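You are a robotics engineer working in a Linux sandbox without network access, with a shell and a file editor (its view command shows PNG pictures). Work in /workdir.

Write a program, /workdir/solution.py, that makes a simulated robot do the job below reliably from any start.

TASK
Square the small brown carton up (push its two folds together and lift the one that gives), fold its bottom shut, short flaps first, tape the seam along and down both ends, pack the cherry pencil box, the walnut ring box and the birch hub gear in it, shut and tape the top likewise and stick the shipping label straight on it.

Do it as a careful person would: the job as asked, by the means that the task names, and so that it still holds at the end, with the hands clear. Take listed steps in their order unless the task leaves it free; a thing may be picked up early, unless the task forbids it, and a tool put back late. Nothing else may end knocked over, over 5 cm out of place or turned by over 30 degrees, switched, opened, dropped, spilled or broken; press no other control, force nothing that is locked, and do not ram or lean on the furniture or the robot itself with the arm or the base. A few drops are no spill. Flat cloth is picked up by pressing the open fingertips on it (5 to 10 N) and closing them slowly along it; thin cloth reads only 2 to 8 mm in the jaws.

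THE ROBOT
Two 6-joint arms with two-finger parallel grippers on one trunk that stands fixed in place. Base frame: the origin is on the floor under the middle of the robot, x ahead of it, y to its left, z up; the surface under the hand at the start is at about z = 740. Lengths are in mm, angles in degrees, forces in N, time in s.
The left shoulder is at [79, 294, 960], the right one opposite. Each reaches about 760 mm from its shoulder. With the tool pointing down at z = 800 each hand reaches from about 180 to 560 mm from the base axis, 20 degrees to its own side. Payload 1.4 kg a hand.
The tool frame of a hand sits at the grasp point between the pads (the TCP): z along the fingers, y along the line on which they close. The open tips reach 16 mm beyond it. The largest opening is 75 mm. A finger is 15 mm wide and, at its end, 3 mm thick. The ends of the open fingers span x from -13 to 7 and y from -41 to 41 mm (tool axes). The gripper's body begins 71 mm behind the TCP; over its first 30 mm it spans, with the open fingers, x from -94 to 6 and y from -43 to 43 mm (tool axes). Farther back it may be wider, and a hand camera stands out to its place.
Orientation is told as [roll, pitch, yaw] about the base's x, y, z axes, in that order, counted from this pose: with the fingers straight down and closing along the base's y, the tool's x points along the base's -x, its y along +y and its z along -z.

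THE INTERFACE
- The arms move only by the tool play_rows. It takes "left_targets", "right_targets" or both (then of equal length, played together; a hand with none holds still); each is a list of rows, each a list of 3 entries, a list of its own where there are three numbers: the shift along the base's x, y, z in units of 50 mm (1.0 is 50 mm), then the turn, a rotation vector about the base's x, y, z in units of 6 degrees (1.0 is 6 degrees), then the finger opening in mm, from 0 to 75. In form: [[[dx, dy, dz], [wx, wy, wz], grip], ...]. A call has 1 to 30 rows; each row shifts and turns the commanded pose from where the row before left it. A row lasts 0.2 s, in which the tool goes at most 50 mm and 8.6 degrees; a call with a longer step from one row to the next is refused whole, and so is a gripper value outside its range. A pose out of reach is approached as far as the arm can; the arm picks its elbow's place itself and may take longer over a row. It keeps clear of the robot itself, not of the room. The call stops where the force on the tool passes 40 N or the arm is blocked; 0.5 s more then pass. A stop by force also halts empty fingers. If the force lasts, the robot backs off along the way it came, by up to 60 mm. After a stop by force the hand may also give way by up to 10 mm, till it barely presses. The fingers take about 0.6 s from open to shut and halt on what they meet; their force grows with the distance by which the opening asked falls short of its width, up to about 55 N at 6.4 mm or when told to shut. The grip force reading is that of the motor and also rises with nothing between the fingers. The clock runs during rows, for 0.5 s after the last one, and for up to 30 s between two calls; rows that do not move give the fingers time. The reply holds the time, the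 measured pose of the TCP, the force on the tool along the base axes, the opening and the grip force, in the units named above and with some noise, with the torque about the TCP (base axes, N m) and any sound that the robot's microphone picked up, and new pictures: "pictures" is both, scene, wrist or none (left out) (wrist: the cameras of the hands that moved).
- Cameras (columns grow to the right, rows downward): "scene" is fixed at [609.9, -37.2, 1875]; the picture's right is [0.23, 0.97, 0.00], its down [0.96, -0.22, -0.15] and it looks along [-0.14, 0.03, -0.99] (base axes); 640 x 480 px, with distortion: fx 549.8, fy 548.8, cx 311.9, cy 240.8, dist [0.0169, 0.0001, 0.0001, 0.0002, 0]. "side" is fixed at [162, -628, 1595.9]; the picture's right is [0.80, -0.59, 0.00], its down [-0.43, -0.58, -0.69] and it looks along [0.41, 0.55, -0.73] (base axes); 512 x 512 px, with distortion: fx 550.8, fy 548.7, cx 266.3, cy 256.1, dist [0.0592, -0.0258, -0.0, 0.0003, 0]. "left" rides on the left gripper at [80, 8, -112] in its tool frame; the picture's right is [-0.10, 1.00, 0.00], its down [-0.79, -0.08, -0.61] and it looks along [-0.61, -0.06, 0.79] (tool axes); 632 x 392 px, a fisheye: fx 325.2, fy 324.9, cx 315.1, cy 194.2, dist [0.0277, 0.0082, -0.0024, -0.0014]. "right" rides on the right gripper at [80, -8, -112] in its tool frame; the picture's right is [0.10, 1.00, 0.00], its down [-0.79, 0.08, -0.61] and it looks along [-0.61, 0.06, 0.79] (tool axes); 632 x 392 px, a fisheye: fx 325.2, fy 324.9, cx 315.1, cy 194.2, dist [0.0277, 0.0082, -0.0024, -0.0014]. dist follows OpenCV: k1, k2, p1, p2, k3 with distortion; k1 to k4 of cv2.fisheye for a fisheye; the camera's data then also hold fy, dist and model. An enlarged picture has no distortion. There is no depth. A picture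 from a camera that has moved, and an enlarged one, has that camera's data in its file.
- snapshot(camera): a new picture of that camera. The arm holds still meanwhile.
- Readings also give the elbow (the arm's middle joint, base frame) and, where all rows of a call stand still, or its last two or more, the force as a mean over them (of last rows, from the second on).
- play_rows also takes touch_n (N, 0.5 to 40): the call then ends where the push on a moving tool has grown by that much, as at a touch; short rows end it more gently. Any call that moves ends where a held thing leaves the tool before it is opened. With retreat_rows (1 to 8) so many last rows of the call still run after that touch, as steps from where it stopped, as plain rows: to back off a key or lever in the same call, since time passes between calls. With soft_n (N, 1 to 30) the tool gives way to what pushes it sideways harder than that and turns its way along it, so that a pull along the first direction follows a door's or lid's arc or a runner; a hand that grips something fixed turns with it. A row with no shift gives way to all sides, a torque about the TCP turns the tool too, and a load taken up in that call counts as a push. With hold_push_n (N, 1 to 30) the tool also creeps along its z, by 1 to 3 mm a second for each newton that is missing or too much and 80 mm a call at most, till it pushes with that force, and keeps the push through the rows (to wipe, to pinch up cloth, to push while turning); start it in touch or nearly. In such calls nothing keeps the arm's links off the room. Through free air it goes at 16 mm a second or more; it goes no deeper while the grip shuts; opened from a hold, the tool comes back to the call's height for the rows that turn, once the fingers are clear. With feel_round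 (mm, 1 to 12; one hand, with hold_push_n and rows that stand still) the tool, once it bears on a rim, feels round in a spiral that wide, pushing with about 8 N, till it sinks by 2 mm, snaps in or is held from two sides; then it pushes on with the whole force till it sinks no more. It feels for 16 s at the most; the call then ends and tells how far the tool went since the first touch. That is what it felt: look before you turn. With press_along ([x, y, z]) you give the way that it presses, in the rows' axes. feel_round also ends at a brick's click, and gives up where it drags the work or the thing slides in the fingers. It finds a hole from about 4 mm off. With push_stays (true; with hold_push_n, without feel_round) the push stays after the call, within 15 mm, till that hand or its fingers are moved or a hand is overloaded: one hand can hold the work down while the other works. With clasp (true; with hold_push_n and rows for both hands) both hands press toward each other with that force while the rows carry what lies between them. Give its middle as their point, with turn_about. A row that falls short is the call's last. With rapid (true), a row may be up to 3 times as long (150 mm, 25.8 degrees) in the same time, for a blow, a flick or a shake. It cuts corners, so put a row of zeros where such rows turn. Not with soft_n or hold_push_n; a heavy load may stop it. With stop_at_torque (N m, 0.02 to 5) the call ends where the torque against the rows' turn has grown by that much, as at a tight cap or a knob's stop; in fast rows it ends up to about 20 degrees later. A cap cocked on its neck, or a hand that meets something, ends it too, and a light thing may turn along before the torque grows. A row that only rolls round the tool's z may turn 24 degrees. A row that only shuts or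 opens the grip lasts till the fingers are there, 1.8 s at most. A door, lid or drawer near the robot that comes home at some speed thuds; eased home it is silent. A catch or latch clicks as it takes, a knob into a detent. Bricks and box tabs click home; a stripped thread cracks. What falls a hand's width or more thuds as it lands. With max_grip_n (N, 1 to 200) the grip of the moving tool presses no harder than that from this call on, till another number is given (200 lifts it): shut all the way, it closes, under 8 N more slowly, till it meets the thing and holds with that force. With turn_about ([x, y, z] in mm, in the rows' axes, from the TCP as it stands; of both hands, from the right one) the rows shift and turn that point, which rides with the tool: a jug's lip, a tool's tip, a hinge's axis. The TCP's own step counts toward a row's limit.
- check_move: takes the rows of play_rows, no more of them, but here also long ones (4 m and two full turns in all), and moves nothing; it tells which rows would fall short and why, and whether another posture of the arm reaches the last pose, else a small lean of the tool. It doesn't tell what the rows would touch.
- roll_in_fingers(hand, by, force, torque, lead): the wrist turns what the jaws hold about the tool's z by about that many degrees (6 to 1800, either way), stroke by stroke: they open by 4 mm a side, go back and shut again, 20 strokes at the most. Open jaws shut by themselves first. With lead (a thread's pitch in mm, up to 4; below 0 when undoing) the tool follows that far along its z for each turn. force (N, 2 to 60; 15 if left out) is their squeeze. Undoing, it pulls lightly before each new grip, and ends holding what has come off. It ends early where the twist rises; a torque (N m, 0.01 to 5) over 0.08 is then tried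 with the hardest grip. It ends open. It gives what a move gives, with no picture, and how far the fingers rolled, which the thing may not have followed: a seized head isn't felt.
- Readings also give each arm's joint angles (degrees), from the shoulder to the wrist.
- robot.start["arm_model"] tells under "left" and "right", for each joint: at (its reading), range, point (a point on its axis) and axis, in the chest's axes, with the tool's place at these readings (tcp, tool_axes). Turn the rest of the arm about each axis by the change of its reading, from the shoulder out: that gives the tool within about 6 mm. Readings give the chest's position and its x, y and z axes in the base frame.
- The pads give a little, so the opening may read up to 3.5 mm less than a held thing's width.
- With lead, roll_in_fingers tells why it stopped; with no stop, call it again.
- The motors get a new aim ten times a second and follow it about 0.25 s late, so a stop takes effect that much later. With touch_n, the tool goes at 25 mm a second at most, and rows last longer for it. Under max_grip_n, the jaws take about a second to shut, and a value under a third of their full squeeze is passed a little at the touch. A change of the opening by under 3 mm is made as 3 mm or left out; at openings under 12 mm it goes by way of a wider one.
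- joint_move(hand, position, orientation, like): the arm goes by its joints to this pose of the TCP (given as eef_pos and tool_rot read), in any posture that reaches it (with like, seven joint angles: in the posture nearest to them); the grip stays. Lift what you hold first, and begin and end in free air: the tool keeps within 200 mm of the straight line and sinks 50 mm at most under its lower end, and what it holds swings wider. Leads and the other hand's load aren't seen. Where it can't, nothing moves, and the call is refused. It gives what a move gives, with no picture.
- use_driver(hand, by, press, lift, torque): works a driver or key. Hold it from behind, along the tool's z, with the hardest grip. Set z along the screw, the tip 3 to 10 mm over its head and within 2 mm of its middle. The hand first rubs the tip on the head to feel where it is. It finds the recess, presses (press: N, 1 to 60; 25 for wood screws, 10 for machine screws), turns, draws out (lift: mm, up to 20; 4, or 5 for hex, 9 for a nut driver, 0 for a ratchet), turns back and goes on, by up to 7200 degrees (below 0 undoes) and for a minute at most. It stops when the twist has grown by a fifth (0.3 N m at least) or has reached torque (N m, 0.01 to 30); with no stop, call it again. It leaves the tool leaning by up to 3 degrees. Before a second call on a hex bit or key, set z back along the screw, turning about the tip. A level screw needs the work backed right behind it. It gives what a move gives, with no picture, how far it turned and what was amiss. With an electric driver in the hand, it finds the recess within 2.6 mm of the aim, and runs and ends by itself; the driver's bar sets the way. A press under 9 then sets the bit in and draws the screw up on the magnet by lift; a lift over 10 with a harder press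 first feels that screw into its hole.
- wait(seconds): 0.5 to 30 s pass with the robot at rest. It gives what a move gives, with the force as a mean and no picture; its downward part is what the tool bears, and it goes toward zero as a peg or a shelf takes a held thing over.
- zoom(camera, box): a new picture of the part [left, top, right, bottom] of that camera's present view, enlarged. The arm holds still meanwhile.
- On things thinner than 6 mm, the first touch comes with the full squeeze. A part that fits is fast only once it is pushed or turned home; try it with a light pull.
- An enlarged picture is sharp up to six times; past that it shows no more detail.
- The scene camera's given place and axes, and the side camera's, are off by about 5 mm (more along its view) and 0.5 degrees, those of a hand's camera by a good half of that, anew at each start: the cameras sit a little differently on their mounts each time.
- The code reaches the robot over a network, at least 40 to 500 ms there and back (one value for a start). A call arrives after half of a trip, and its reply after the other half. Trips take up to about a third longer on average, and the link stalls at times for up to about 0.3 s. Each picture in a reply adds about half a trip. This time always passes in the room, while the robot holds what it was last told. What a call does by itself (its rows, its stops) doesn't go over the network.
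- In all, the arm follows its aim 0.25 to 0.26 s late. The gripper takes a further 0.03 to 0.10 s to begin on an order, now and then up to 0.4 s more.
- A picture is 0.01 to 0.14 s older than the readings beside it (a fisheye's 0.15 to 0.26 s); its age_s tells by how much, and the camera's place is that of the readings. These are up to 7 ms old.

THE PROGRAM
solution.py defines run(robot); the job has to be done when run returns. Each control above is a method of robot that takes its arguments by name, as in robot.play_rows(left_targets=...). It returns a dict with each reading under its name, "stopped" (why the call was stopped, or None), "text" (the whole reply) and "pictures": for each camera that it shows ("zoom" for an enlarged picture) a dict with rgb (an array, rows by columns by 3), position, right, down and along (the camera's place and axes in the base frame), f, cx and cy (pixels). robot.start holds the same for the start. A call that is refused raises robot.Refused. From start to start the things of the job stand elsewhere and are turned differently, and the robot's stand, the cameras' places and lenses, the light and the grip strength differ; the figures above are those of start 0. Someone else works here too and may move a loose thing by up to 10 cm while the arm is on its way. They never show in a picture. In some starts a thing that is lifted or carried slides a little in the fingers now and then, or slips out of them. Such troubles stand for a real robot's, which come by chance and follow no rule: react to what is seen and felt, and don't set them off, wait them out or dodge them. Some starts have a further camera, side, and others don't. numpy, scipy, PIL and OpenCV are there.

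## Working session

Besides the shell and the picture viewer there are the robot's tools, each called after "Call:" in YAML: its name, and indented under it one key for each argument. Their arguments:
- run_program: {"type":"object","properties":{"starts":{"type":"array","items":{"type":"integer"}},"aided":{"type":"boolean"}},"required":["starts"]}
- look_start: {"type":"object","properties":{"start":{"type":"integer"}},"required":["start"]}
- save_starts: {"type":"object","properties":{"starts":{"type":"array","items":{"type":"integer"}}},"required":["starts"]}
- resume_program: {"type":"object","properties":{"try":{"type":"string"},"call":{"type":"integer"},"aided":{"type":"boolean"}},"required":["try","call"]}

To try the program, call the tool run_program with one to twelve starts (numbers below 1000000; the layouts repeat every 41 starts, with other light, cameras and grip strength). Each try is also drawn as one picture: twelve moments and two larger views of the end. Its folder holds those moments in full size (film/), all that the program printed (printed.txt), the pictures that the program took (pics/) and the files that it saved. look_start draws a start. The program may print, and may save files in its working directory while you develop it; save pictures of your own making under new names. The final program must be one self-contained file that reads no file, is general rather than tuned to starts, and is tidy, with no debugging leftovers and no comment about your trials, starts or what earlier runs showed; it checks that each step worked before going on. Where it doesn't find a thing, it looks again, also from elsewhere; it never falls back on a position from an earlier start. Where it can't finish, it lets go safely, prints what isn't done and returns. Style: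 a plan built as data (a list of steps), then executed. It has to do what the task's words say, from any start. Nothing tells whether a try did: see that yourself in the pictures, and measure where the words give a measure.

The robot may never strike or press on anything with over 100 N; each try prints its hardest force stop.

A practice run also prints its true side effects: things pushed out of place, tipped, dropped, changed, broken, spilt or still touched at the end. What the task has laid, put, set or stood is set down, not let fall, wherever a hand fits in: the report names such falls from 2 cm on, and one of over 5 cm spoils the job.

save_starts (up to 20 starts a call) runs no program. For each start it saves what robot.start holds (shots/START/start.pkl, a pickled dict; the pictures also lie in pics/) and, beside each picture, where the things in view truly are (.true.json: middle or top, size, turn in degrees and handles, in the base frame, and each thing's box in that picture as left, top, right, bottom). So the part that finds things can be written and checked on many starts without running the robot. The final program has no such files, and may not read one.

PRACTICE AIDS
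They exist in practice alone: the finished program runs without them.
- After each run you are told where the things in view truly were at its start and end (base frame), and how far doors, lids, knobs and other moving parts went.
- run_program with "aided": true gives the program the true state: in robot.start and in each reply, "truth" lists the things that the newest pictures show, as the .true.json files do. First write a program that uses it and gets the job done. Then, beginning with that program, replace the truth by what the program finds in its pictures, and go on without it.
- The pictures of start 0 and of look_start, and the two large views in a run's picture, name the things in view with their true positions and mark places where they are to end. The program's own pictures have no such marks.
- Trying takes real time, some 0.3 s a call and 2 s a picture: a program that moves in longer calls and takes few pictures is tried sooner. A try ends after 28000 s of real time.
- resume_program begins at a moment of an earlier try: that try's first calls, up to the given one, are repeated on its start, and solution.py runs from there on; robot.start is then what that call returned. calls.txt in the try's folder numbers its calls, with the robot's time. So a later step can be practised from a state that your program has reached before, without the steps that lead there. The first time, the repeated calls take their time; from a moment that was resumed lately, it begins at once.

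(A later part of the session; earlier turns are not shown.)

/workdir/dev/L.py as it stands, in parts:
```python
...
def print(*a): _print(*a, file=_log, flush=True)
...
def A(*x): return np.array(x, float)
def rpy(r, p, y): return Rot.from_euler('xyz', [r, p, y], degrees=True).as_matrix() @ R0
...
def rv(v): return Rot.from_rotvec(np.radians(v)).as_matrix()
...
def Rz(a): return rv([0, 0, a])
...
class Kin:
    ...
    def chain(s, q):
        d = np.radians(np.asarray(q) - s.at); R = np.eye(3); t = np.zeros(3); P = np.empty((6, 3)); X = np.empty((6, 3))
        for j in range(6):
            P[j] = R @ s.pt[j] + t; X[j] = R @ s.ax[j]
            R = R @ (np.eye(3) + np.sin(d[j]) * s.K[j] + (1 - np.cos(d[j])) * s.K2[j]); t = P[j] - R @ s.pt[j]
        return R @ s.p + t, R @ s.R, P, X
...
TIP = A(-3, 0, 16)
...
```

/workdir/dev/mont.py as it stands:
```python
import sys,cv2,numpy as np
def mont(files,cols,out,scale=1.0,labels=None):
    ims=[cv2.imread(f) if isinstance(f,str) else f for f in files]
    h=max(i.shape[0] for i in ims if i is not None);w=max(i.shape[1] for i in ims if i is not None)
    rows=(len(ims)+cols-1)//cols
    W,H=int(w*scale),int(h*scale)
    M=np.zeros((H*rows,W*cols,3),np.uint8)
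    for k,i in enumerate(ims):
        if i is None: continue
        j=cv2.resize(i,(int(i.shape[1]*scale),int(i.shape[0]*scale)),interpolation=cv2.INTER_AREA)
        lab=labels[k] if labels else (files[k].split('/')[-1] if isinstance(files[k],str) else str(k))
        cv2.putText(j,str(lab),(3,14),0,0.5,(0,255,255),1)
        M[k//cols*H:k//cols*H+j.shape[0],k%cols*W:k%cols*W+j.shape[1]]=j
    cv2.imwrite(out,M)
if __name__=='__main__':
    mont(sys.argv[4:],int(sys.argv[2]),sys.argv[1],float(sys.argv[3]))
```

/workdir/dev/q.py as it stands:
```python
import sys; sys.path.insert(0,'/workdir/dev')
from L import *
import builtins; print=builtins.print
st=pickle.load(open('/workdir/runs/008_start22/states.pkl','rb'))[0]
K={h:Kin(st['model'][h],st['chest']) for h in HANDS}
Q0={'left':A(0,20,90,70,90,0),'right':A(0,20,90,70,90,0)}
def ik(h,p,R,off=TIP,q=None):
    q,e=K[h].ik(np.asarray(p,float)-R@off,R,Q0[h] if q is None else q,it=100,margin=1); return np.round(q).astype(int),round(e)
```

View /workdir/dev/t.png

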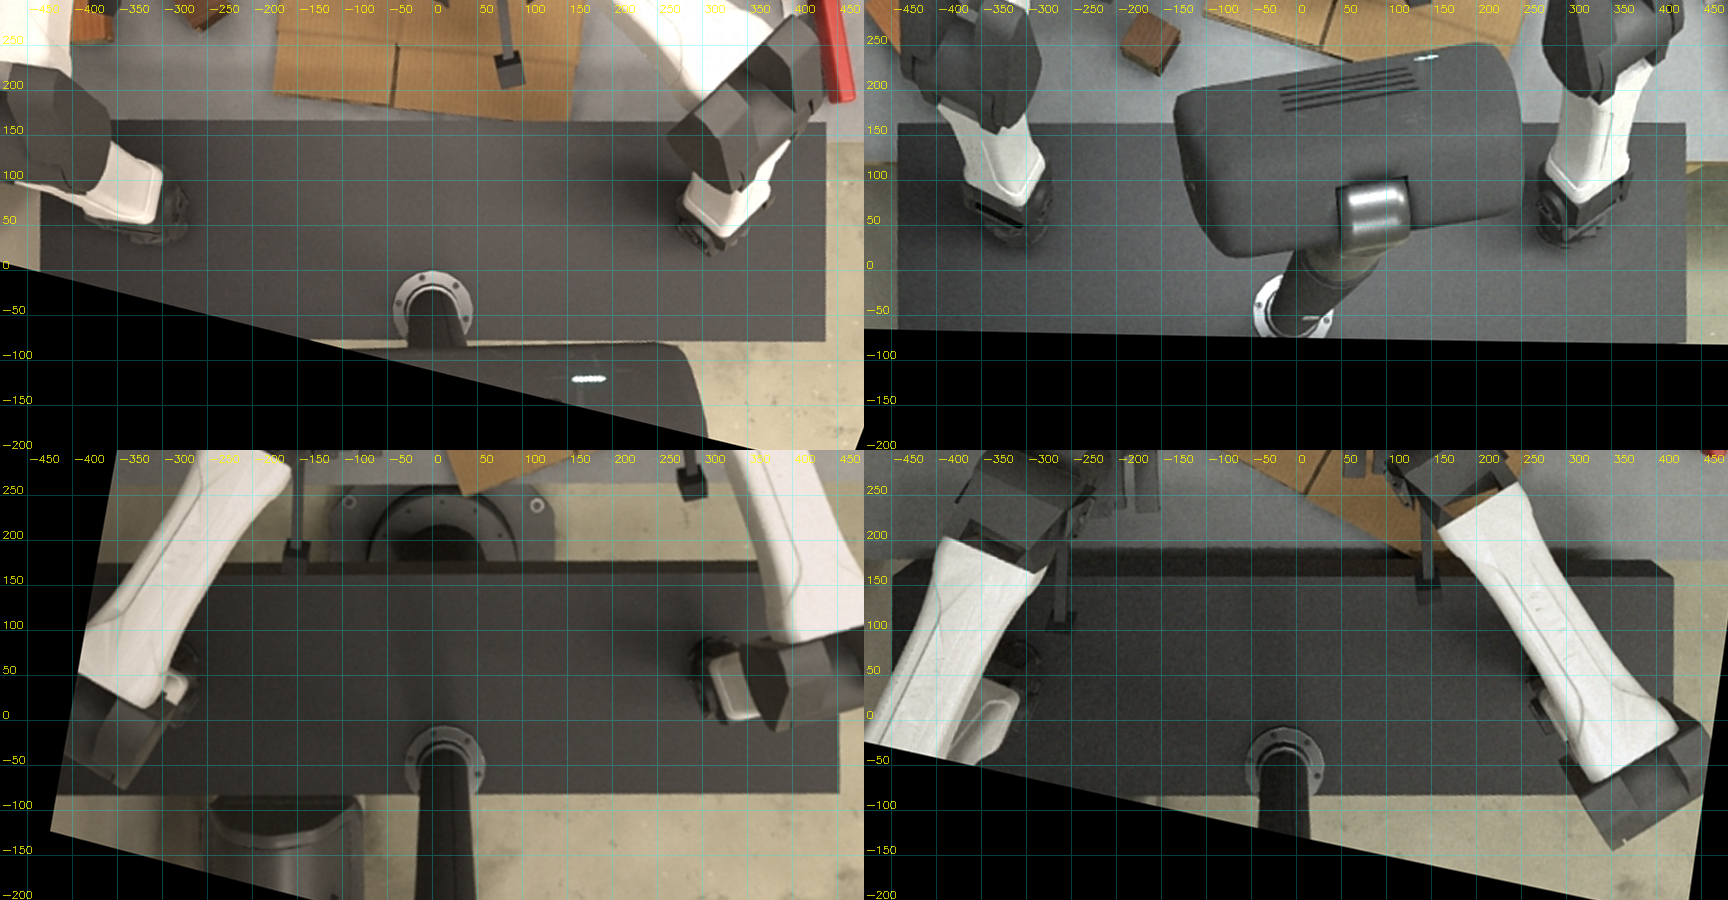

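View /workdir/runs/022_start22/film.png

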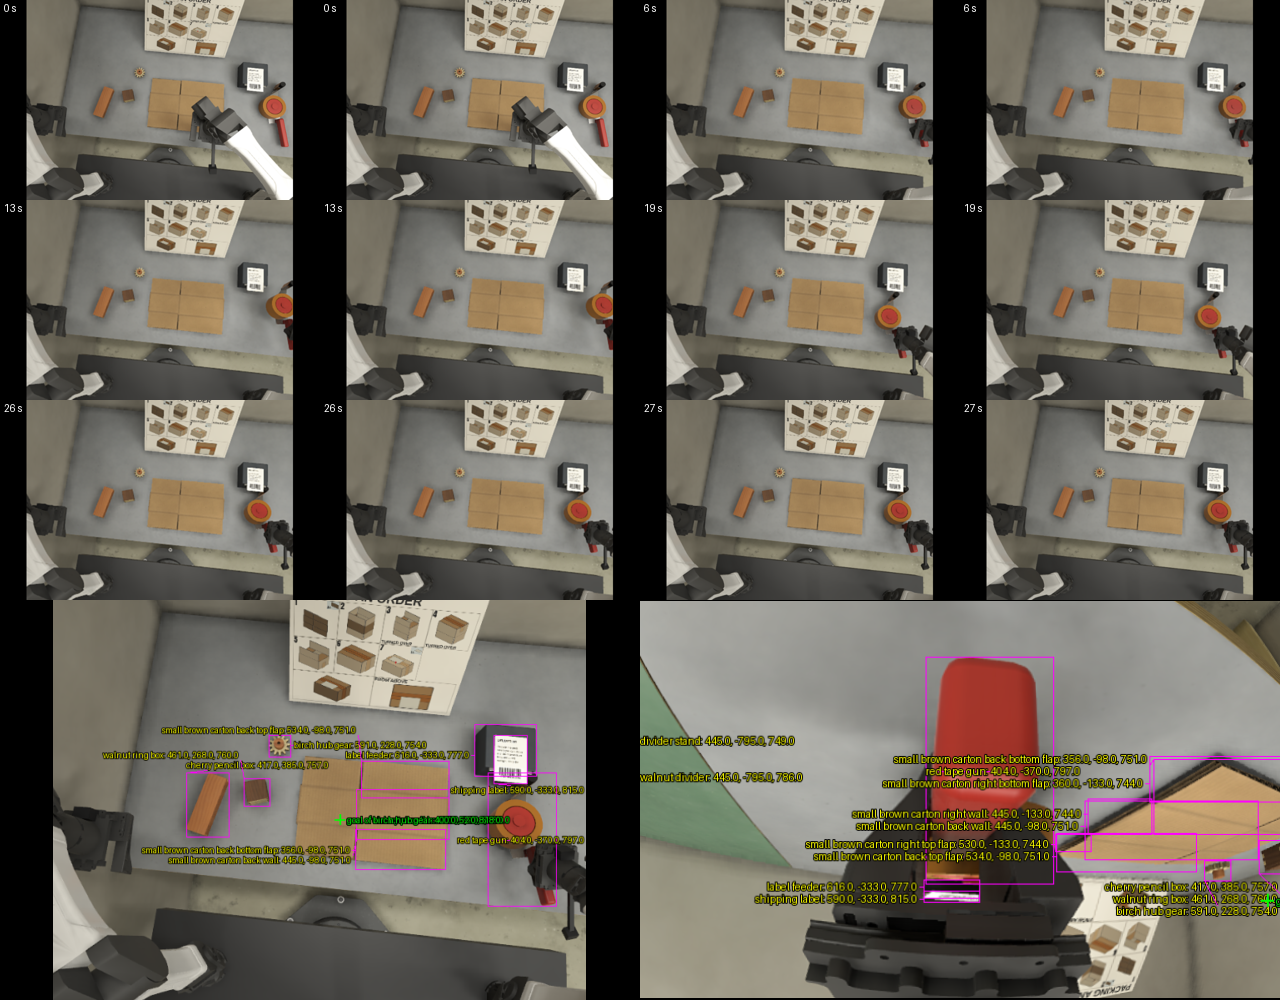

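```bash
cd /workdir
cat >> dev/q.py <<'EOF'
def hand_spheres(h,g=0):
    S=[]
    for sy in (-1,1):
        y=sy*g/2
        S+=[(-3,y+sy*2,10,6),(-8,y+sy*4,-8,11),(-12,y+sy*7,-32,17),(-38,y+sy*7,-45,14),(-12,y+sy*9,-58,18),(-44,y+sy*9,-60,16),(-74,y+sy*9,-62,13)]
    S+=[(x,y,-86,17) for x in (-79,-44,-9) for y in (-28,0,28)]
    S+=[(-44,0,-118,31),(-44,0,-145,33),(-44,0,-170,42)]
    cy=8 if h=='left' else -8
    S+=[(10,cy,-120,8),(35,cy,-120,8),(58,cy,-120,8),(86,cy,-120,19)]
    return np.array(S,float)
def spheres(h,q,g=0):
    p,R,P,X=K[h].chain(q); S=hand_spheres(h,g); o=[np.c_[p+S[:,:3]@R.T,S[:,3]]]
    o.append([[*P[3],48],[*(P[3]+P[4])/2,48]]+[[*(P[2]+(P[3]-P[2])*t),34] for t in (0,.25,.5,.75)])
    return np.vstack(o)
def boxd(S,lo,hi,C=np.zeros(3),R=np.eye(3)):
    p=(S[:,:3]-C)@R; d=np.maximum(A(*lo)-p,p-A(*hi)); return (np.linalg.norm(np.maximum(d,0),axis=1)+np.minimum(d.max(1),0)-S[:,3]).min()
def body(S): return min(boxd(S,(-80,-440,790),(163,440,850)),(np.hypot(S[:,0]+45,S[:,1])-30-S[:,3]).min())
def selfc(h,q):
    p,R,P,X=K[h].chain(q); S=spheres(h,q)[:-6]; U=np.array([[*(P[1]+(P[2]-P[1])*t),36] for t in (0,.25,.5,.75,1)]+[[*(P[2]+(P[3]-P[2])*t),34] for t in (.25,.5)]+[[P[0][0],P[0][1],885,45]])
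    return between(S,U)
def between(S,T): return (np.linalg.norm(S[:,None,:3]-T[None,:,:3],axis=2)-S[:,None,3]-T[None,:,3]).min()
def margin(h,q): return np.minimum(q-K[h].lim[:,0],K[h].lim[:,1]-q)
def track(h,poses,seeds=None):
    """poses: (tcp,R); returns qs, worst error"""
    best=None
    for q0 in seeds or [Q0[h],A(30,40,70,40,120,80),A(30,40,70,40,60,-80),A(-20,30,100,0,60,80),A(-20,30,100,0,120,-80)]:
        q,e=K[h].ik(*poses[0],q0,it=60,margin=1)
        if best is None or e<best[1]: best=(q,e)
        if e<0.5: break
    q,e=best; qs=[q]
    for p,R in poses[1:]:
        if e>30: break
        q,e2=K[h].ik(p,R,q,it=30,margin=1); qs.append(q); e=max(e,e2)
    return np.array(qs),e
def report(h,poses,g=0):
    qs,e=track(h,poses); return dict(e=round(e),m=np.array([margin(h,q) for q in qs]).min(0).round().astype(int),body=round(min(body(spheres(h,q,g)) for q in qs)),self=round(min(selfc(h,q) for q in qs)),table=round(min((spheres(h,q,g)@[0,0,1,-1]).min() for q in qs)-740)),qs
EOF
cat > dev/s1.py <<'EOF'
from q import *
Z=A(0,0,1)
p,R,P,X=K['right'].chain(Q0['right']); print(P,p,np.linalg.norm(np.diff(P,axis=0),axis=1))
def gunR(T,al):
    X=-T; a=np.radians(al); x=np.cos(a)*X+np.sin(a)*Z; z=np.cross(X,Z); return np.c_[x,np.cross(z,x),z]
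def path(C,az,top,tau,sg,gx=-50,a1=-95,a2=-28):
    T=Rz(az)@A(1,0,0); Rg=rpy(0,-tau,0) if sg>0 else rpy(0,0,180)@rv([0,0,0]); 
    if sg<0: Rg=rv([0,-tau,0])@rpy(0,0,180)
    off=TIP+Rg.T@A(141.5-gx,-33,23); o=[]
    for s,z,al in ((-135,-55,a1),(-122,12,a1),(0,12,a1+15),(122,12,a2),(122,-55,a2),(135,-60,a2-35)):
        R=gunR(T,al)@Rg; o.append((A(C[0],C[1],top+z)+s*T-R@off,R))
    return o
res=[]
for sg in (1,-1):
  for tau in (0,20,35,50):
    for az in (75,90,105,120,135,150,165,180):
      for C in ((400,-100),(400,0),(470,-100),(470,-200),(400,-200)):
        r=[]
        for top in (917,841):
            x,qs=report('right',path(C,az,top,tau,sg),22); r.append(x)
            if x['e']>1: break
        if max(x['e'] for x in r)<=1:
            m=np.minimum(r[0]['m'],r[1]['m']); res.append((min(m.min(),*[x[k]/2 for x in r for k in('body','self')]),sg,tau,az,C,m,[(x['body'],x['self']) for x in r]))
for r in sorted(res,key=lambda r:-r[0])[:40]: print(r)
print([r for r in sorted(res,key=lambda r:-r[0]) if r[1]>0][:5])
EOF
cd dev && time python3 s1.py
```

```text
[[  60.  -300.1  919.1]
 [  80.  -300.1  960. ]
 [ 170.3 -300.  1208.1]
 [ 421.  -300.1 1180.7]
 [ 460.5 -300.  1106.7]
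 [ 421.  -300.1 1071.3]] [ 377.  -300.1  940.4] [ 45.5 264.1 252.2  83.9  53. ]
(np.int64(29), -1, 20, 120, (470, -200), array([101,  77,  37,  36,  29,  70]), [(118, 112), (61, 112)])
(np.int64(26), -1, 20, 120, (470, -100), array([97, 73, 56, 52, 26, 73]), [(110, 115), (61, 119)])
(np.int64(21), -1, 20, 105, (470, -200), array([107,  74,  50,  57,  21,  77]), [(147, 115), (88, 120)])
(np.int64(20), -1, 35, 120, (470, -200), array([100,  84,  42,  27,  20,  90]), [(126, 84), (61, 102)])
(19.5, -1, 0, 105, (470, -100), array([104,  61,  31,  21,  34,  56]), [(109, 114), (39, 102)])
(19.5, -1, 20, 135, (470, -100), array([92, 83, 40, 32, 35, 67]), [(73, 110), (39, 110)])
(np.int64(19), -1, 0, 90, (470, -200), array([114,  63,  22,  19,  29,  56]), [(138, 113), (84, 100)])
(np.int64(19), -1, 20, 135, (470, -200), array([95, 63, 21, 19, 31, 66]), [(92, 100), (39, 101)])
(np.int64(18), -1, 0, 90, (470, -100), array([109,  46,  19,  18,  24,  56]), [(141, 109), (89, 99)])
(np.int64(18), -1, 35, 120, (470, -100), array([ 97,  66,  48,  38,  18, 101]), [(110, 75), (61, 105)])
(np.int64(17), -1, 20, 105, (470, -100), array([103,  56,  44,  66,  17,  82]), [(136, 88), (88, 110)])
(np.int64(17), -1, 35, 135, (400, 0), array([ 81,  65,  46,  39,  17, 101]), [(36, 73), (34, 104)])
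(15.5, -1, 35, 135, (400, -100), array([81, 78, 53, 31, 17, 90]), [(31, 88), (31, 104)])
(np.int64(15), -1, 35, 105, (470, -200), array([107,  65,  40,  26,  15, 101]), [(154, 62), (101, 97)])
(np.int64(15), -1, 35, 120, (400, -200), array([91, 69, 49, 32, 15, 87]), [(82, 89), (45, 104)])
(np.int64(14), -1, 20, 90, (470, -200), array([114,  58,  38,  62,  14,  90]), [(181, 83), (156, 108)])
(np.int64(14), -1, 20, 105, (400, -200), array([99, 61, 39, 69, 14, 90]), [(110, 111), (44, 119)])
(np.int64(14), -1, 20, 150, (470, -100), array([89, 65, 14, 15, 31, 63]), [(62, 87), (32, 98)])
(13.0, -1, 0, 105, (400, -100), array([96, 63, 15, 18, 26, 56]), [(102, 113), (26, 100)])
(13.0, -1, 0, 105, (400, 0), array([94, 46, 18, 18, 24, 56]), [(96, 108), (26, 99)])
(np.int64(13), -1, 0, 105, (470, -200), array([109,  71,  30,  13,  39,  56]), [(108, 106), (36, 96)])
(13.0, -1, 0, 120, (470, -100), array([100,  72,  36,  14,  45,  56]), [(102, 107), (26, 97)])
(13.0, -1, 20, 120, (400, -100), array([88, 71, 45, 61, 18, 82]), [(69, 114), (26, 120)])
(13.0, -1, 20, 120, (400, 0), array([87, 56, 43, 66, 17, 83]), [(63, 87), (26, 109)])
(13.0, -1, 20, 120, (400, -200), array([90, 61, 31, 45, 19, 80]), [(62, 112), (26, 117)])
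(13.0, -1, 20, 135, (400, 0), array([81, 73, 55, 53, 25, 73]), [(35, 115), (26, 119)])
(12.5, -1, 20, 135, (400, -200), array([80, 53, 17, 28, 24, 74]), [(25, 104), (25, 104)])
(11.5, -1, 0, 120, (400, 0), array([88, 61, 30, 21, 33, 56]), [(69, 114), (23, 101)])
(np.int64(11), -1, 0, 120, (400, -100), array([90, 64, 24, 11, 35, 56]), [(66, 106), (23, 95)])
(np.int64(11), -1, 20, 105, (400, -100), array([96, 60, 32, 53, 11, 97]), [(105, 79), (44, 107)])
(np.int64(11), -1, 35, 120, (400, -100), array([ 89,  64,  31,  11,  14, 101]), [(72, 50), (45, 89)])
(np.int64(10), -1, 0, 75, (470, -200), array([120,  49,  10,  19,  20,  56]), [(167, 105), (120, 100)])
(np.int64(9), -1, 20, 90, (400, -200), array([107,  61,  26,  40,   9, 109]), [(139, 77), (92, 108)])
(8.5, -1, 20, 135, (400, -100), array([81, 71, 35, 39, 25, 73]), [(17, 112), (17, 114)])
(np.int64(8), -1, 0, 90, (400, -200), array([107,  53,   8,  19,  22,  56]), [(110, 111), (41, 100)])
(np.int64(8), -1, 0, 105, (400, -200), array([99, 53, 18,  8, 29, 56]), [(102, 105), (26, 93)])
(6.5, -1, 35, 135, (400, -200), array([80, 65, 34, 14, 17, 75]), [(13, 72), (14, 93)])
(5.0, -1, 0, 135, (400, 0), array([84, 72, 36, 14, 44, 56]), [(38, 107), (10, 97)])
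(np.int64(4), -1, 0, 90, (400, -100), array([102,  50,   4,  21,  17,  56]), [(111, 102), (43, 89)])
(-1.0, -1, 20, 150, (400, -100), array([74, 59, 20, 22, 31, 68]), [(-2, 103), (-2, 103)])
[]
real	0m8.041s
user	0m8.082s
sys	0m0.113s
```

```bash
cd /workdir; cat dev/lib1.py
```

```text
import numpy as np, cv2, time, json, pickle
from scipy.spatial.transform import Rotation as Rot
np.set_printoptions(precision=1, suppress=True, linewidth=200)
_log = open('log.txt', 'a') if __name__ == '<run_path>' else None
_print = print
def print(*a): _print(*a, file=_log, flush=True)
R0 = np.diag([-1.0, 1.0, -1.0])
def A(*x): return np.array(x, float)
def rpy(r, p, y): return Rot.from_euler('xyz', [r, p, y], degrees=True).as_matrix() @ R0
def to_rpy(R): return Rot.from_matrix(R @ R0).as_euler('xyz', degrees=True)
def rv(v): return Rot.from_rotvec(np.radians(v)).as_matrix()
def to_rv(R): return np.degrees(Rot.from_matrix(R).as_rotvec())
def Rz(a): return rv([0, 0, a])
def unit(v): v = np.asarray(v, float); return v / np.linalg.norm(v)
def zx(z, x):
    z = unit(z); x = np.asarray(x, float); x = unit(x - z * (x @ z)); return np.c_[x, np.cross(z, x), z]
def zy(z, y):
    z = unit(z); y = np.asarray(y, float); y = unit(y - z * (y @ z)); return np.c_[np.cross(y, z), y, z]
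class Kin:
    """Six-joint chain from robot.start['arm_model'], in the base frame."""
    def __init__(s, m, chest):
        i = [0, 1, 3, 4, 5, 6]
        s.at = np.array(m['at'])[i]; s.lim = np.array(m['range'])[i]
        s.pt = np.array(m['point'])[i] + chest; ax = np.array(m['axis'])[i]; s.ax = ax / np.linalg.norm(ax, axis=1)[:, None]
        s.p = np.array(m['tcp']) + chest; U, _, V = np.linalg.svd(np.array(m['tool_axes']).T); s.R = U @ V
        s.K = [np.cross(np.eye(3), a) for a in s.ax]; s.K2 = [k @ k for k in s.K]
    def chain(s, q):
        d = np.radians(np.asarray(q) - s.at); R = np.eye(3); t = np.zeros(3); P = np.empty((6, 3)); X = np.empty((6, 3))
        for j in range(6):
            P[j] = R @ s.pt[j] + t; X[j] = R @ s.ax[j]
            R = R @ (np.eye(3) + np.sin(d[j]) * s.K[j] + (1 - np.cos(d[j])) * s.K2[j]); t = P[j] - R @ s.pt[j]
        return R @ s.p + t, R @ s.R, P, X
    def fk(s, q): return s.chain(q)[:2]
    def jac(s, q):
        p, R, P, X = s.chain(q); return np.r_[np.cross(X, p - P).T, X.T]
    def ik(s, p, R, q, it=40, margin=0):
        q = np.array(q, float)
        for _ in range(it):
            c, C, P, X = s.chain(q); M = R @ C.T
            w = A(M[2, 1] - M[1, 2], M[0, 2] - M[2, 0], M[1, 0] - M[0, 1]) / 2; sn = np.linalg.norm(w)
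            if sn > 1e-9: w = w / sn * np.arctan2(sn, (np.trace(M) - 1) / 2)
            e = np.r_[p - c, 200 * w]
            if e @ e < 1e-3: break
            J = np.r_[np.cross(X, c - P).T, 200 * X.T]
            d = np.degrees(np.linalg.solve(J.T @ J + 30 * np.eye(6), J.T @ e))
            d *= min(1, 20 / (np.abs(d).max() + 1e-9))
            q2 = np.clip(q + d, s.lim[:, 0] + margin, s.lim[:, 1] - margin)
            if np.abs(q2 - q).max() < 1e-3: break
            q = q2
        return q, np.linalg.norm(e)

BAND = A(0.37, 1.5, 0.95, 1.1, 0.95, 0.7)
BIAS = A(0, 0, -0.4, 0, 0, 0)
KP = A(80, 80, 80, 10, 10, 10)
TIP = A(-3, 0, 16)
HANDS = ('left', 'right')
class Bot:
    def __init__(s, robot, resume=None):
        s.r = robot; s.last = robot.start; s.rd = dict(robot.start); s.n = 0
        s.F = {h: np.zeros(3) for h in HANDS}; s.at = {h: TIP for h in HANDS}; s.load = {h: None for h in HANDS}
        if resume:
            st = pickle.load(open('/workdir/runs/' + resume[0] + '/states.pkl', 'rb'))
            s.__dict__.update(st[0]); s.__dict__.update(pickle.loads(st[resume[1]])); s.states = {k: v for k, v in st.items() if k <= resume[1]}
            s.K = {h: Kin(s.model[h], s.chest) for h in HANDS}
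            return
        s.cams = {k: robot.start['pictures'][k] for k in ('scene', 'side') if k in robot.start['pictures']}
        s.K = {h: Kin(robot.start['arm_model'][h], np.array(robot.start['chest position'])) for h in HANDS}
        s.cmd = {h: s.pose(h) for h in HANDS}; s.des = dict(s.cmd); s.q = {h: s.qm(h) for h in HANDS}
        s.comp = {h: np.zeros(6) for h in HANDS}; s.mem = {}
        s.grip = {h: min(75, s.rd[h + '_width']) for h in HANDS}
        s.states = {0: dict(cams=s.cams, model=robot.start['arm_model'], chest=np.array(robot.start['chest position']))}
    def keep(s):
        s.states[s.n] = pickle.dumps({k: getattr(s, k) for k in ('n', 'cmd', 'des', 'q', 'comp', 'grip', 'rd', 'mem', 'F', 'at', 'load')})
        pickle.dump(s.states, open('states.pkl', 'wb'))
    def qm(s, h): return np.array(s.rd[h + '_joint angles'])[[0, 1, 3, 4, 5, 6]]
    def pose(s, h): return np.array(s.rd[h + '_eef_pos'], float), rpy(*s.rd[h + '_tool_rot'])
    def took(s, r):
        s.last = r; s.n += 1
        for k, v in r.items():
            if k not in ('pictures', 'truth'): s.rd[k] = v
        return r
    def show(s, tag='', hands=HANDS, full=False):
        t = f"[{s.n}] {tag} t={s.rd.get('clock')}"
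        for h in hands:
            p, R = s.pose(h); c, C = s.des[h]
            t += f"\n    {h[0]} tip={p+R@TIP} e={p-c} er={to_rv(R@C.T)} F={s.rd[h+'_contact_force']} w={s.rd[h+'_width']} g={s.rd[h+'_grip_force']}" + (f" q={np.round(s.qm(h)).astype(int)} eq={s.qm(h)-s.q[h]}" if full else '')
        print(t)
    def play(s, paths, pictures='none', comp=1.0, F=None, ramp=None, **kw):
        n = max(len(v) for v in paths.values()); seq = {}
        for h, path in paths.items():
            q, c = s.q[h], s.comp[h]; seq[h] = []
            F0 = s.F[h]; F1 = F.get(h, F0) if F else F0
            for k, (p, R, g, *f) in enumerate(list(path) + [path[-1]] * (n - len(path))):
                f = f[0] if f else F0 + (F1 - F0) * min(1, (k + 1) / (ramp or n)); s.F[h] = f
                q2, e = s.K[h].ik(p, R, q, margin=1)
                if e > 6: print('   IK short', h, round(e), q2); raise SystemExit
                c = np.clip(c + 8 * (q2 - q), -BAND * comp, BAND * comp); q = q2
                w = np.r_[f, np.cross(R @ s.at[h], f)]
                if s.load[h] is not None: G = A(0, 0, s.load[h][0]); w = w + np.r_[G, np.cross(R @ s.load[h][1], G)]
                ff = np.degrees(s.K[h].jac(q).T @ w / 1000 / KP)
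                seq[h].append((*s.K[h].fk(q + c + BIAS + ff), g))
            s.q[h], s.comp[h], s.des[h] = q, c, path[-1][:2]
        rows = {h: [] for h in paths}; cur = {h: s.cmd[h] for h in paths}; ends = []
        for k in range(n):
            st = {h: (seq[h][k][0] - cur[h][0], to_rv(seq[h][k][1] @ cur[h][1].T)) for h in paths}
            m = max(1, int(np.ceil(max(max(np.linalg.norm(a) / 49, np.linalg.norm(w) / 8.5) for a, w in st.values()))))
            for h in paths:
                rows[h] += [[list(map(float, st[h][0] / 50 / m)), list(map(float, st[h][1] / 6 / m)), float(seq[h][k][2])]] * m
                cur[h] = seq[h][k][:2]
        n = len(next(iter(rows.values())))
        for h in paths: s.cmd[h] = cur[h]; s.grip[h] = seq[h][-1][2]
        for a in range(0, n, 30):
            r = s.took(s.r.play_rows(pictures=pictures if a + 30 >= n else 'none', **{h + '_targets': rows[h][a:a + 30] for h in paths}, **kw))
            short = [l for l in r['text'].splitlines() if 'out of reach' in l]
            if r['stopped'] or short:
                print('STOPPED', r['stopped'], short)
                for h in paths: s.sync(h)
                break
        x = [l for l in r['text'].splitlines() if not l.startswith(('clock', 'left_', 'right_', 'chest')) and 'joints allow' not in l and 'out of reach' not in l]
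        if x: print('   >>', x)
        s.keep()
        return r
    def sync(s, h):
        s.cmd[h] = s.des[h] = s.pose(h); s.q[h] = s.qm(h); s.comp[h] = np.zeros(6); s.F[h] = np.zeros(3)
    def line(s, h, p=None, R=None, g=None, off=None, n=None, v=30, w=6, start=None):
        """p is where the tool point off (default: TCP) goes"""
        off = np.zeros(3) if off is None else off
        p0, Q0 = (start or s.des[h])[:2]; p0 = p0 + Q0 @ off
        p = p0 if p is None else np.asarray(p, float); R = Q0 if R is None else R
        g = s.grip[h] if g is None else g
        d = to_rv(R @ Q0.T)
        n = n or max(1, int(np.ceil(max(np.linalg.norm(p - p0) / v, np.linalg.norm(d) / w))))
        return [(p0 + (p - p0) * t - rv(d * t) @ Q0 @ off, rv(d * t) @ Q0, g) for t in np.arange(1, n + 1) / n]
    def via(s, h, *pts, **kw):
        path = []
        for a in pts: path += s.line(h, *a, start=path[-1] if path else None, **kw)
        return path
    def go(s, h, p=None, R=None, g=None, off=None, n=None, v=30, w=6, **kw):
        return s.play({h: s.line(h, p, R, g, off, n, v, w)}, **kw)
    def go2(s, l, r, v=30, w=6, off=None, **kw):
        n = max(len(s.line('left', *l, v=v, w=w, off=off)), len(s.line('right', *r, v=v, w=w, off=off)))
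        return s.play({'left': s.line('left', *l, n=n, off=off), 'right': s.line('right', *r, n=n, off=off)}, **kw)
    def hold(s, hands=HANDS, n=2, **kw): return s.play({h: s.line(h, n=n) for h in hands}, **kw)
    def here(s, h):
        s.des[h] = s.K[h].fk(s.qm(h)); s.q[h] = s.qm(h)
    def tip(s, h): p, R = s.pose(h); return p + R @ TIP
    def dtip(s, h): p, R = s.des[h]; return p + R @ TIP
    def snap(s, cam, name=None):
        r = s.took(s.r.snapshot(camera=cam)); p = r['pictures'][cam]
        if name: s.save(name, p, r)
        s.keep()
        return p
    def zoom(s, cam, box, name=None):
        r = s.took(s.r.zoom(camera=cam, box=[int(b) for b in box])); p = r['pictures']['zoom']
        if name: s.save(name, p, r)
        s.keep()
        return p
    def save(s, name, p, r):
        cv2.imwrite(f'v{s.n:03d}_{name}.png', p['rgb'][:, :, ::-1])
        pickle.dump(dict(cam={k: v for k, v in p.items() if k != 'rgb'}, truth=r.get('truth'), rd={k:v for k,v in s.rd.items() if k!='text'}), open(f'v{s.n:03d}_{name}.pkl', 'wb'))
    def look(s, cam, P, size, name):
        c = s.cams[cam]; u = project(c, np.asarray(P, float)[None])[0]
        h, w = c['rgb'].shape[:2]
        k = size / 2 * c['f'] / np.linalg.norm(P - c['position']); kx = k * w / h
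        return s.zoom(cam, [max(0, u[0] - kx), max(0, u[1] - k), min(w, u[0] + kx), min(h, u[1] + k)], name)
    def truth(s):
        t = s.last.get('truth') or []
        if isinstance(t, dict): t = t['things']
        return {x['name'].replace('small brown carton ', ''): x for x in t}
    def carton(s):
        T = s.truth(); o = ''
        if 'small brown carton' in T:
            x = T['small brown carton']; o += f"C {x['centre']} yaw {x['yaw']} tilt {x['tilt']} "
        o += ' '.join(f"{''.join(w[0] for w in k.split())}={x['now']:.0f}" for k, x in sorted(T.items(), key=lambda kv: kv[0].split()[1:]+kv[0].split()[:1]) if 'now' in x)
        print('   ', o)
def project(c, P):
    d = P - c['position']; x, y, z = d @ c['right'], d @ c['down'], d @ c['along']
    if c.get('model') == 'fisheye':
        r = np.hypot(x, y) + 1e-9; t = np.arctan2(r, z); k = c['dist']
        s = t * (1 + k[0] * t**2 + k[1] * t**4 + k[2] * t**6 + k[3] * t**8) / r; a, b = x * s, y * s
    else:
        a, b = x / z, y / z
        if 'dist' in c:
            k1, k2, p1, p2, k3 = c['dist']; r2 = a * a + b * b; s = 1 + k1 * r2 + k2 * r2**2 + k3 * r2**3
            a, b = a * s + 2 * p1 * a * b + p2 * (r2 + 2 * a * a), b * s + p1 * (r2 + 2 * b * b) + 2 * p2 * a * b
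    return np.stack([c['cx'] + c['f'] * a, c['cy'] + c.get('fy', c['f']) * b], -1)
```

```bash
cd /workdir; cat dev/q.py; cat dev/s1.py; cat dev/mk.sh dev/last.sh; ls dev runs shots | head -120
```

```text
import sys; sys.path.insert(0,'/workdir/dev')
from L import *
import builtins; print=builtins.print
st=pickle.load(open('/workdir/runs/008_start22/states.pkl','rb'))[0]
K={h:Kin(st['model'][h],st['chest']) for h in HANDS}
Q0={'left':A(0,20,90,70,90,0),'right':A(0,20,90,70,90,0)}
def ik(h,p,R,off=TIP,q=None):
    q,e=K[h].ik(np.asarray(p,float)-R@off,R,Q0[h] if q is None else q,it=100,margin=1); return np.round(q).astype(int),round(e)
def hand_spheres(h,g=0):
    S=[]
    for sy in (-1,1):
        y=sy*g/2
        S+=[(-3,y+sy*2,10,6),(-8,y+sy*4,-8,11),(-12,y+sy*7,-32,17),(-38,y+sy*7,-45,14),(-12,y+sy*9,-58,18),(-44,y+sy*9,-60,16),(-74,y+sy*9,-62,13)]
    S+=[(x,y,-86,17) for x in (-79,-44,-9) for y in (-28,0,28)]
    S+=[(-44,0,-118,31),(-44,0,-145,33),(-44,0,-170,42)]
    cy=8 if h=='left' else -8
    S+=[(10,cy,-120,8),(35,cy,-120,8),(58,cy,-120,8),(86,cy,-120,19)]
    return np.array(S,float)
def spheres(h,q,g=0):
    p,R,P,X=K[h].chain(q); S=hand_spheres(h,g); o=[np.c_[p+S[:,:3]@R.T,S[:,3]]]
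    o.append([[*P[3],48],[*(P[3]+P[4])/2,48]]+[[*(P[2]+(P[3]-P[2])*t),34] for t in (0,.25,.5,.75)])
    return np.vstack(o)
def boxd(S,lo,hi,C=np.zeros(3),R=np.eye(3)):
    p=(S[:,:3]-C)@R; d=np.maximum(A(*lo)-p,p-A(*hi)); return (np.linalg.norm(np.maximum(d,0),axis=1)+np.minimum(d.max(1),0)-S[:,3]).min()
def body(S): return min(boxd(S,(-80,-440,790),(163,440,850)),(np.hypot(S[:,0]+45,S[:,1])-30-S[:,3]).min())
def selfc(h,q):
    p,R,P,X=K[h].chain(q); S=spheres(h,q)[:-6]; U=np.array([[*(P[1]+(P[2]-P[1])*t),36] for t in (0,.25,.5,.75,1)]+[[*(P[2]+(P[3]-P[2])*t),34] for t in (.25,.5)]+[[P[0][0],P[0][1],885,45]])
    return between(S,U)
def between(S,T): return (np.linalg.norm(S[:,None,:3]-T[None,:,:3],axis=2)-S[:,None,3]-T[None,:,3]).min()
def margin(h,q): return np.minimum(q-K[h].lim[:,0],K[h].lim[:,1]-q)
def track(h,poses,seeds=None):
    """poses: (tcp,R); returns qs, worst error"""
    best=None
    for q0 in seeds or [Q0[h],A(30,40,70,40,120,80),A(30,40,70,40,60,-80),A(-20,30,100,0,60,80),A(-20,30,100,0,120,-80)]:
        q,e=K[h].ik(*poses[0],q0,it=60,margin=1)
        if best is None or e<best[1]: best=(q,e)
        if e<0.5: break
    q,e=best; qs=[q]
    for p,R in poses[1:]:
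        if e>30: break
        q,e2=K[h].ik(p,R,q,it=30,margin=1); qs.append(q); e=max(e,e2)
    return np.array(qs),e
def report(h,poses,g=0):
    qs,e=track(h,poses); return dict(e=round(e),m=np.array([margin(h,q) for q in qs]).min(0).round().astype(int),body=round(min(body(spheres(h,q,g)) for q in qs)),self=round(min(selfc(h,q) for q in qs)),table=round(min((spheres(h,q,g)@[0,0,1,-1]).min() for q in qs)-740)),qs
from q import *
Z=A(0,0,1)
p,R,P,X=K['right'].chain(Q0['right']); print(P,p,np.linalg.norm(np.diff(P,axis=0),axis=1))
def gunR(T,al):
    X=-T; a=np.radians(al); x=np.cos(a)*X+np.sin(a)*Z; z=np.cross(X,Z); return np.c_[x,np.cross(z,x),z]
def path(C,az,top,tau,sg,gx=-50,a1=-95,a2=-28):
    T=Rz(az)@A(1,0,0); Rg=rpy(0,-tau,0) if sg>0 else rpy(0,0,180)@rv([0,0,0]); 
    if sg<0: Rg=rv([0,-tau,0])@rpy(0,0,180)
    off=TIP+Rg.T@A(141.5-gx,-33,23); o=[]
    for s,z,al in ((-135,-55,a1),(-122,12,a1),(0,12,a1+15),(122,12,a2),(122,-55,a2),(135,-60,a2-35)):
        R=gunR(T,al)@Rg; o.append((A(C[0],C[1],top+z)+s*T-R@off,R))
    return o
res=[]
for sg in (1,-1):
  for tau in (0,20,35,50):
    for az in (75,90,105,120,135,150,165,180):
      for C in ((400,-100),(400,0),(470,-100),(470,-200),(400,-200)):
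        r=[]
        for top in (917,841):
            x,qs=report('right',path(C,az,top,tau,sg),22); r.append(x)
            if x['e']>1: break
        if max(x['e'] for x in r)<=1:
            m=np.minimum(r[0]['m'],r[1]['m']); res.append((min(m.min(),*[x[k]/2 for x in r for k in('body','self')]),sg,tau,az,C,m,[(x['body'],x['self']) for x in r]))
for r in sorted(res,key=lambda r:-r[0])[:40]: print(r)
print([r for r in sorted(res,key=lambda r:-r[0]) if r[1]>0][:5])
#!/bin/bash
# usage: mk.sh lib... exp
cd /workdir; cat "$@" > solution.py; python3 -m py_compile solution.py
#!/bin/bash
# print the newest run's output and build a montage of its saved pictures
cd /workdir; rm -f dev/t.png; d=$(ls -d runs/* | sort | tail -1); echo $d; cut -c1-260 $d/log.txt | tail -${3:-80}
ls $d/v*.png >/dev/null 2>&1 && python3 dev/mont.py dev/t.png ${1:-3} ${2:-1.0} $d/v*.png
dev:
L.py
e.py
kin.py
last.sh
lib0.py
lib1.py
m0.png
m1.png
mk.sh
mont.py
q.py
rect.py
s1.py
t.png

runs:
003_start0
004_start38
005_start0
006_start0
007_start22
008_start22
009_start22
010_start22
011_start22
012_start22
013_start22
014_start22
015_start22
016_start22
017_start22
018_start22
019_start22
020_start22
021_start22
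022_start22

shots:
0
1
10
11
12
13
14
15
16
17
18
19
2
20
21
22
23
24
25
26
27
28
29
3
30
31
32
33
34
35
36
37
38
39
4
5
6
7
8
9
```

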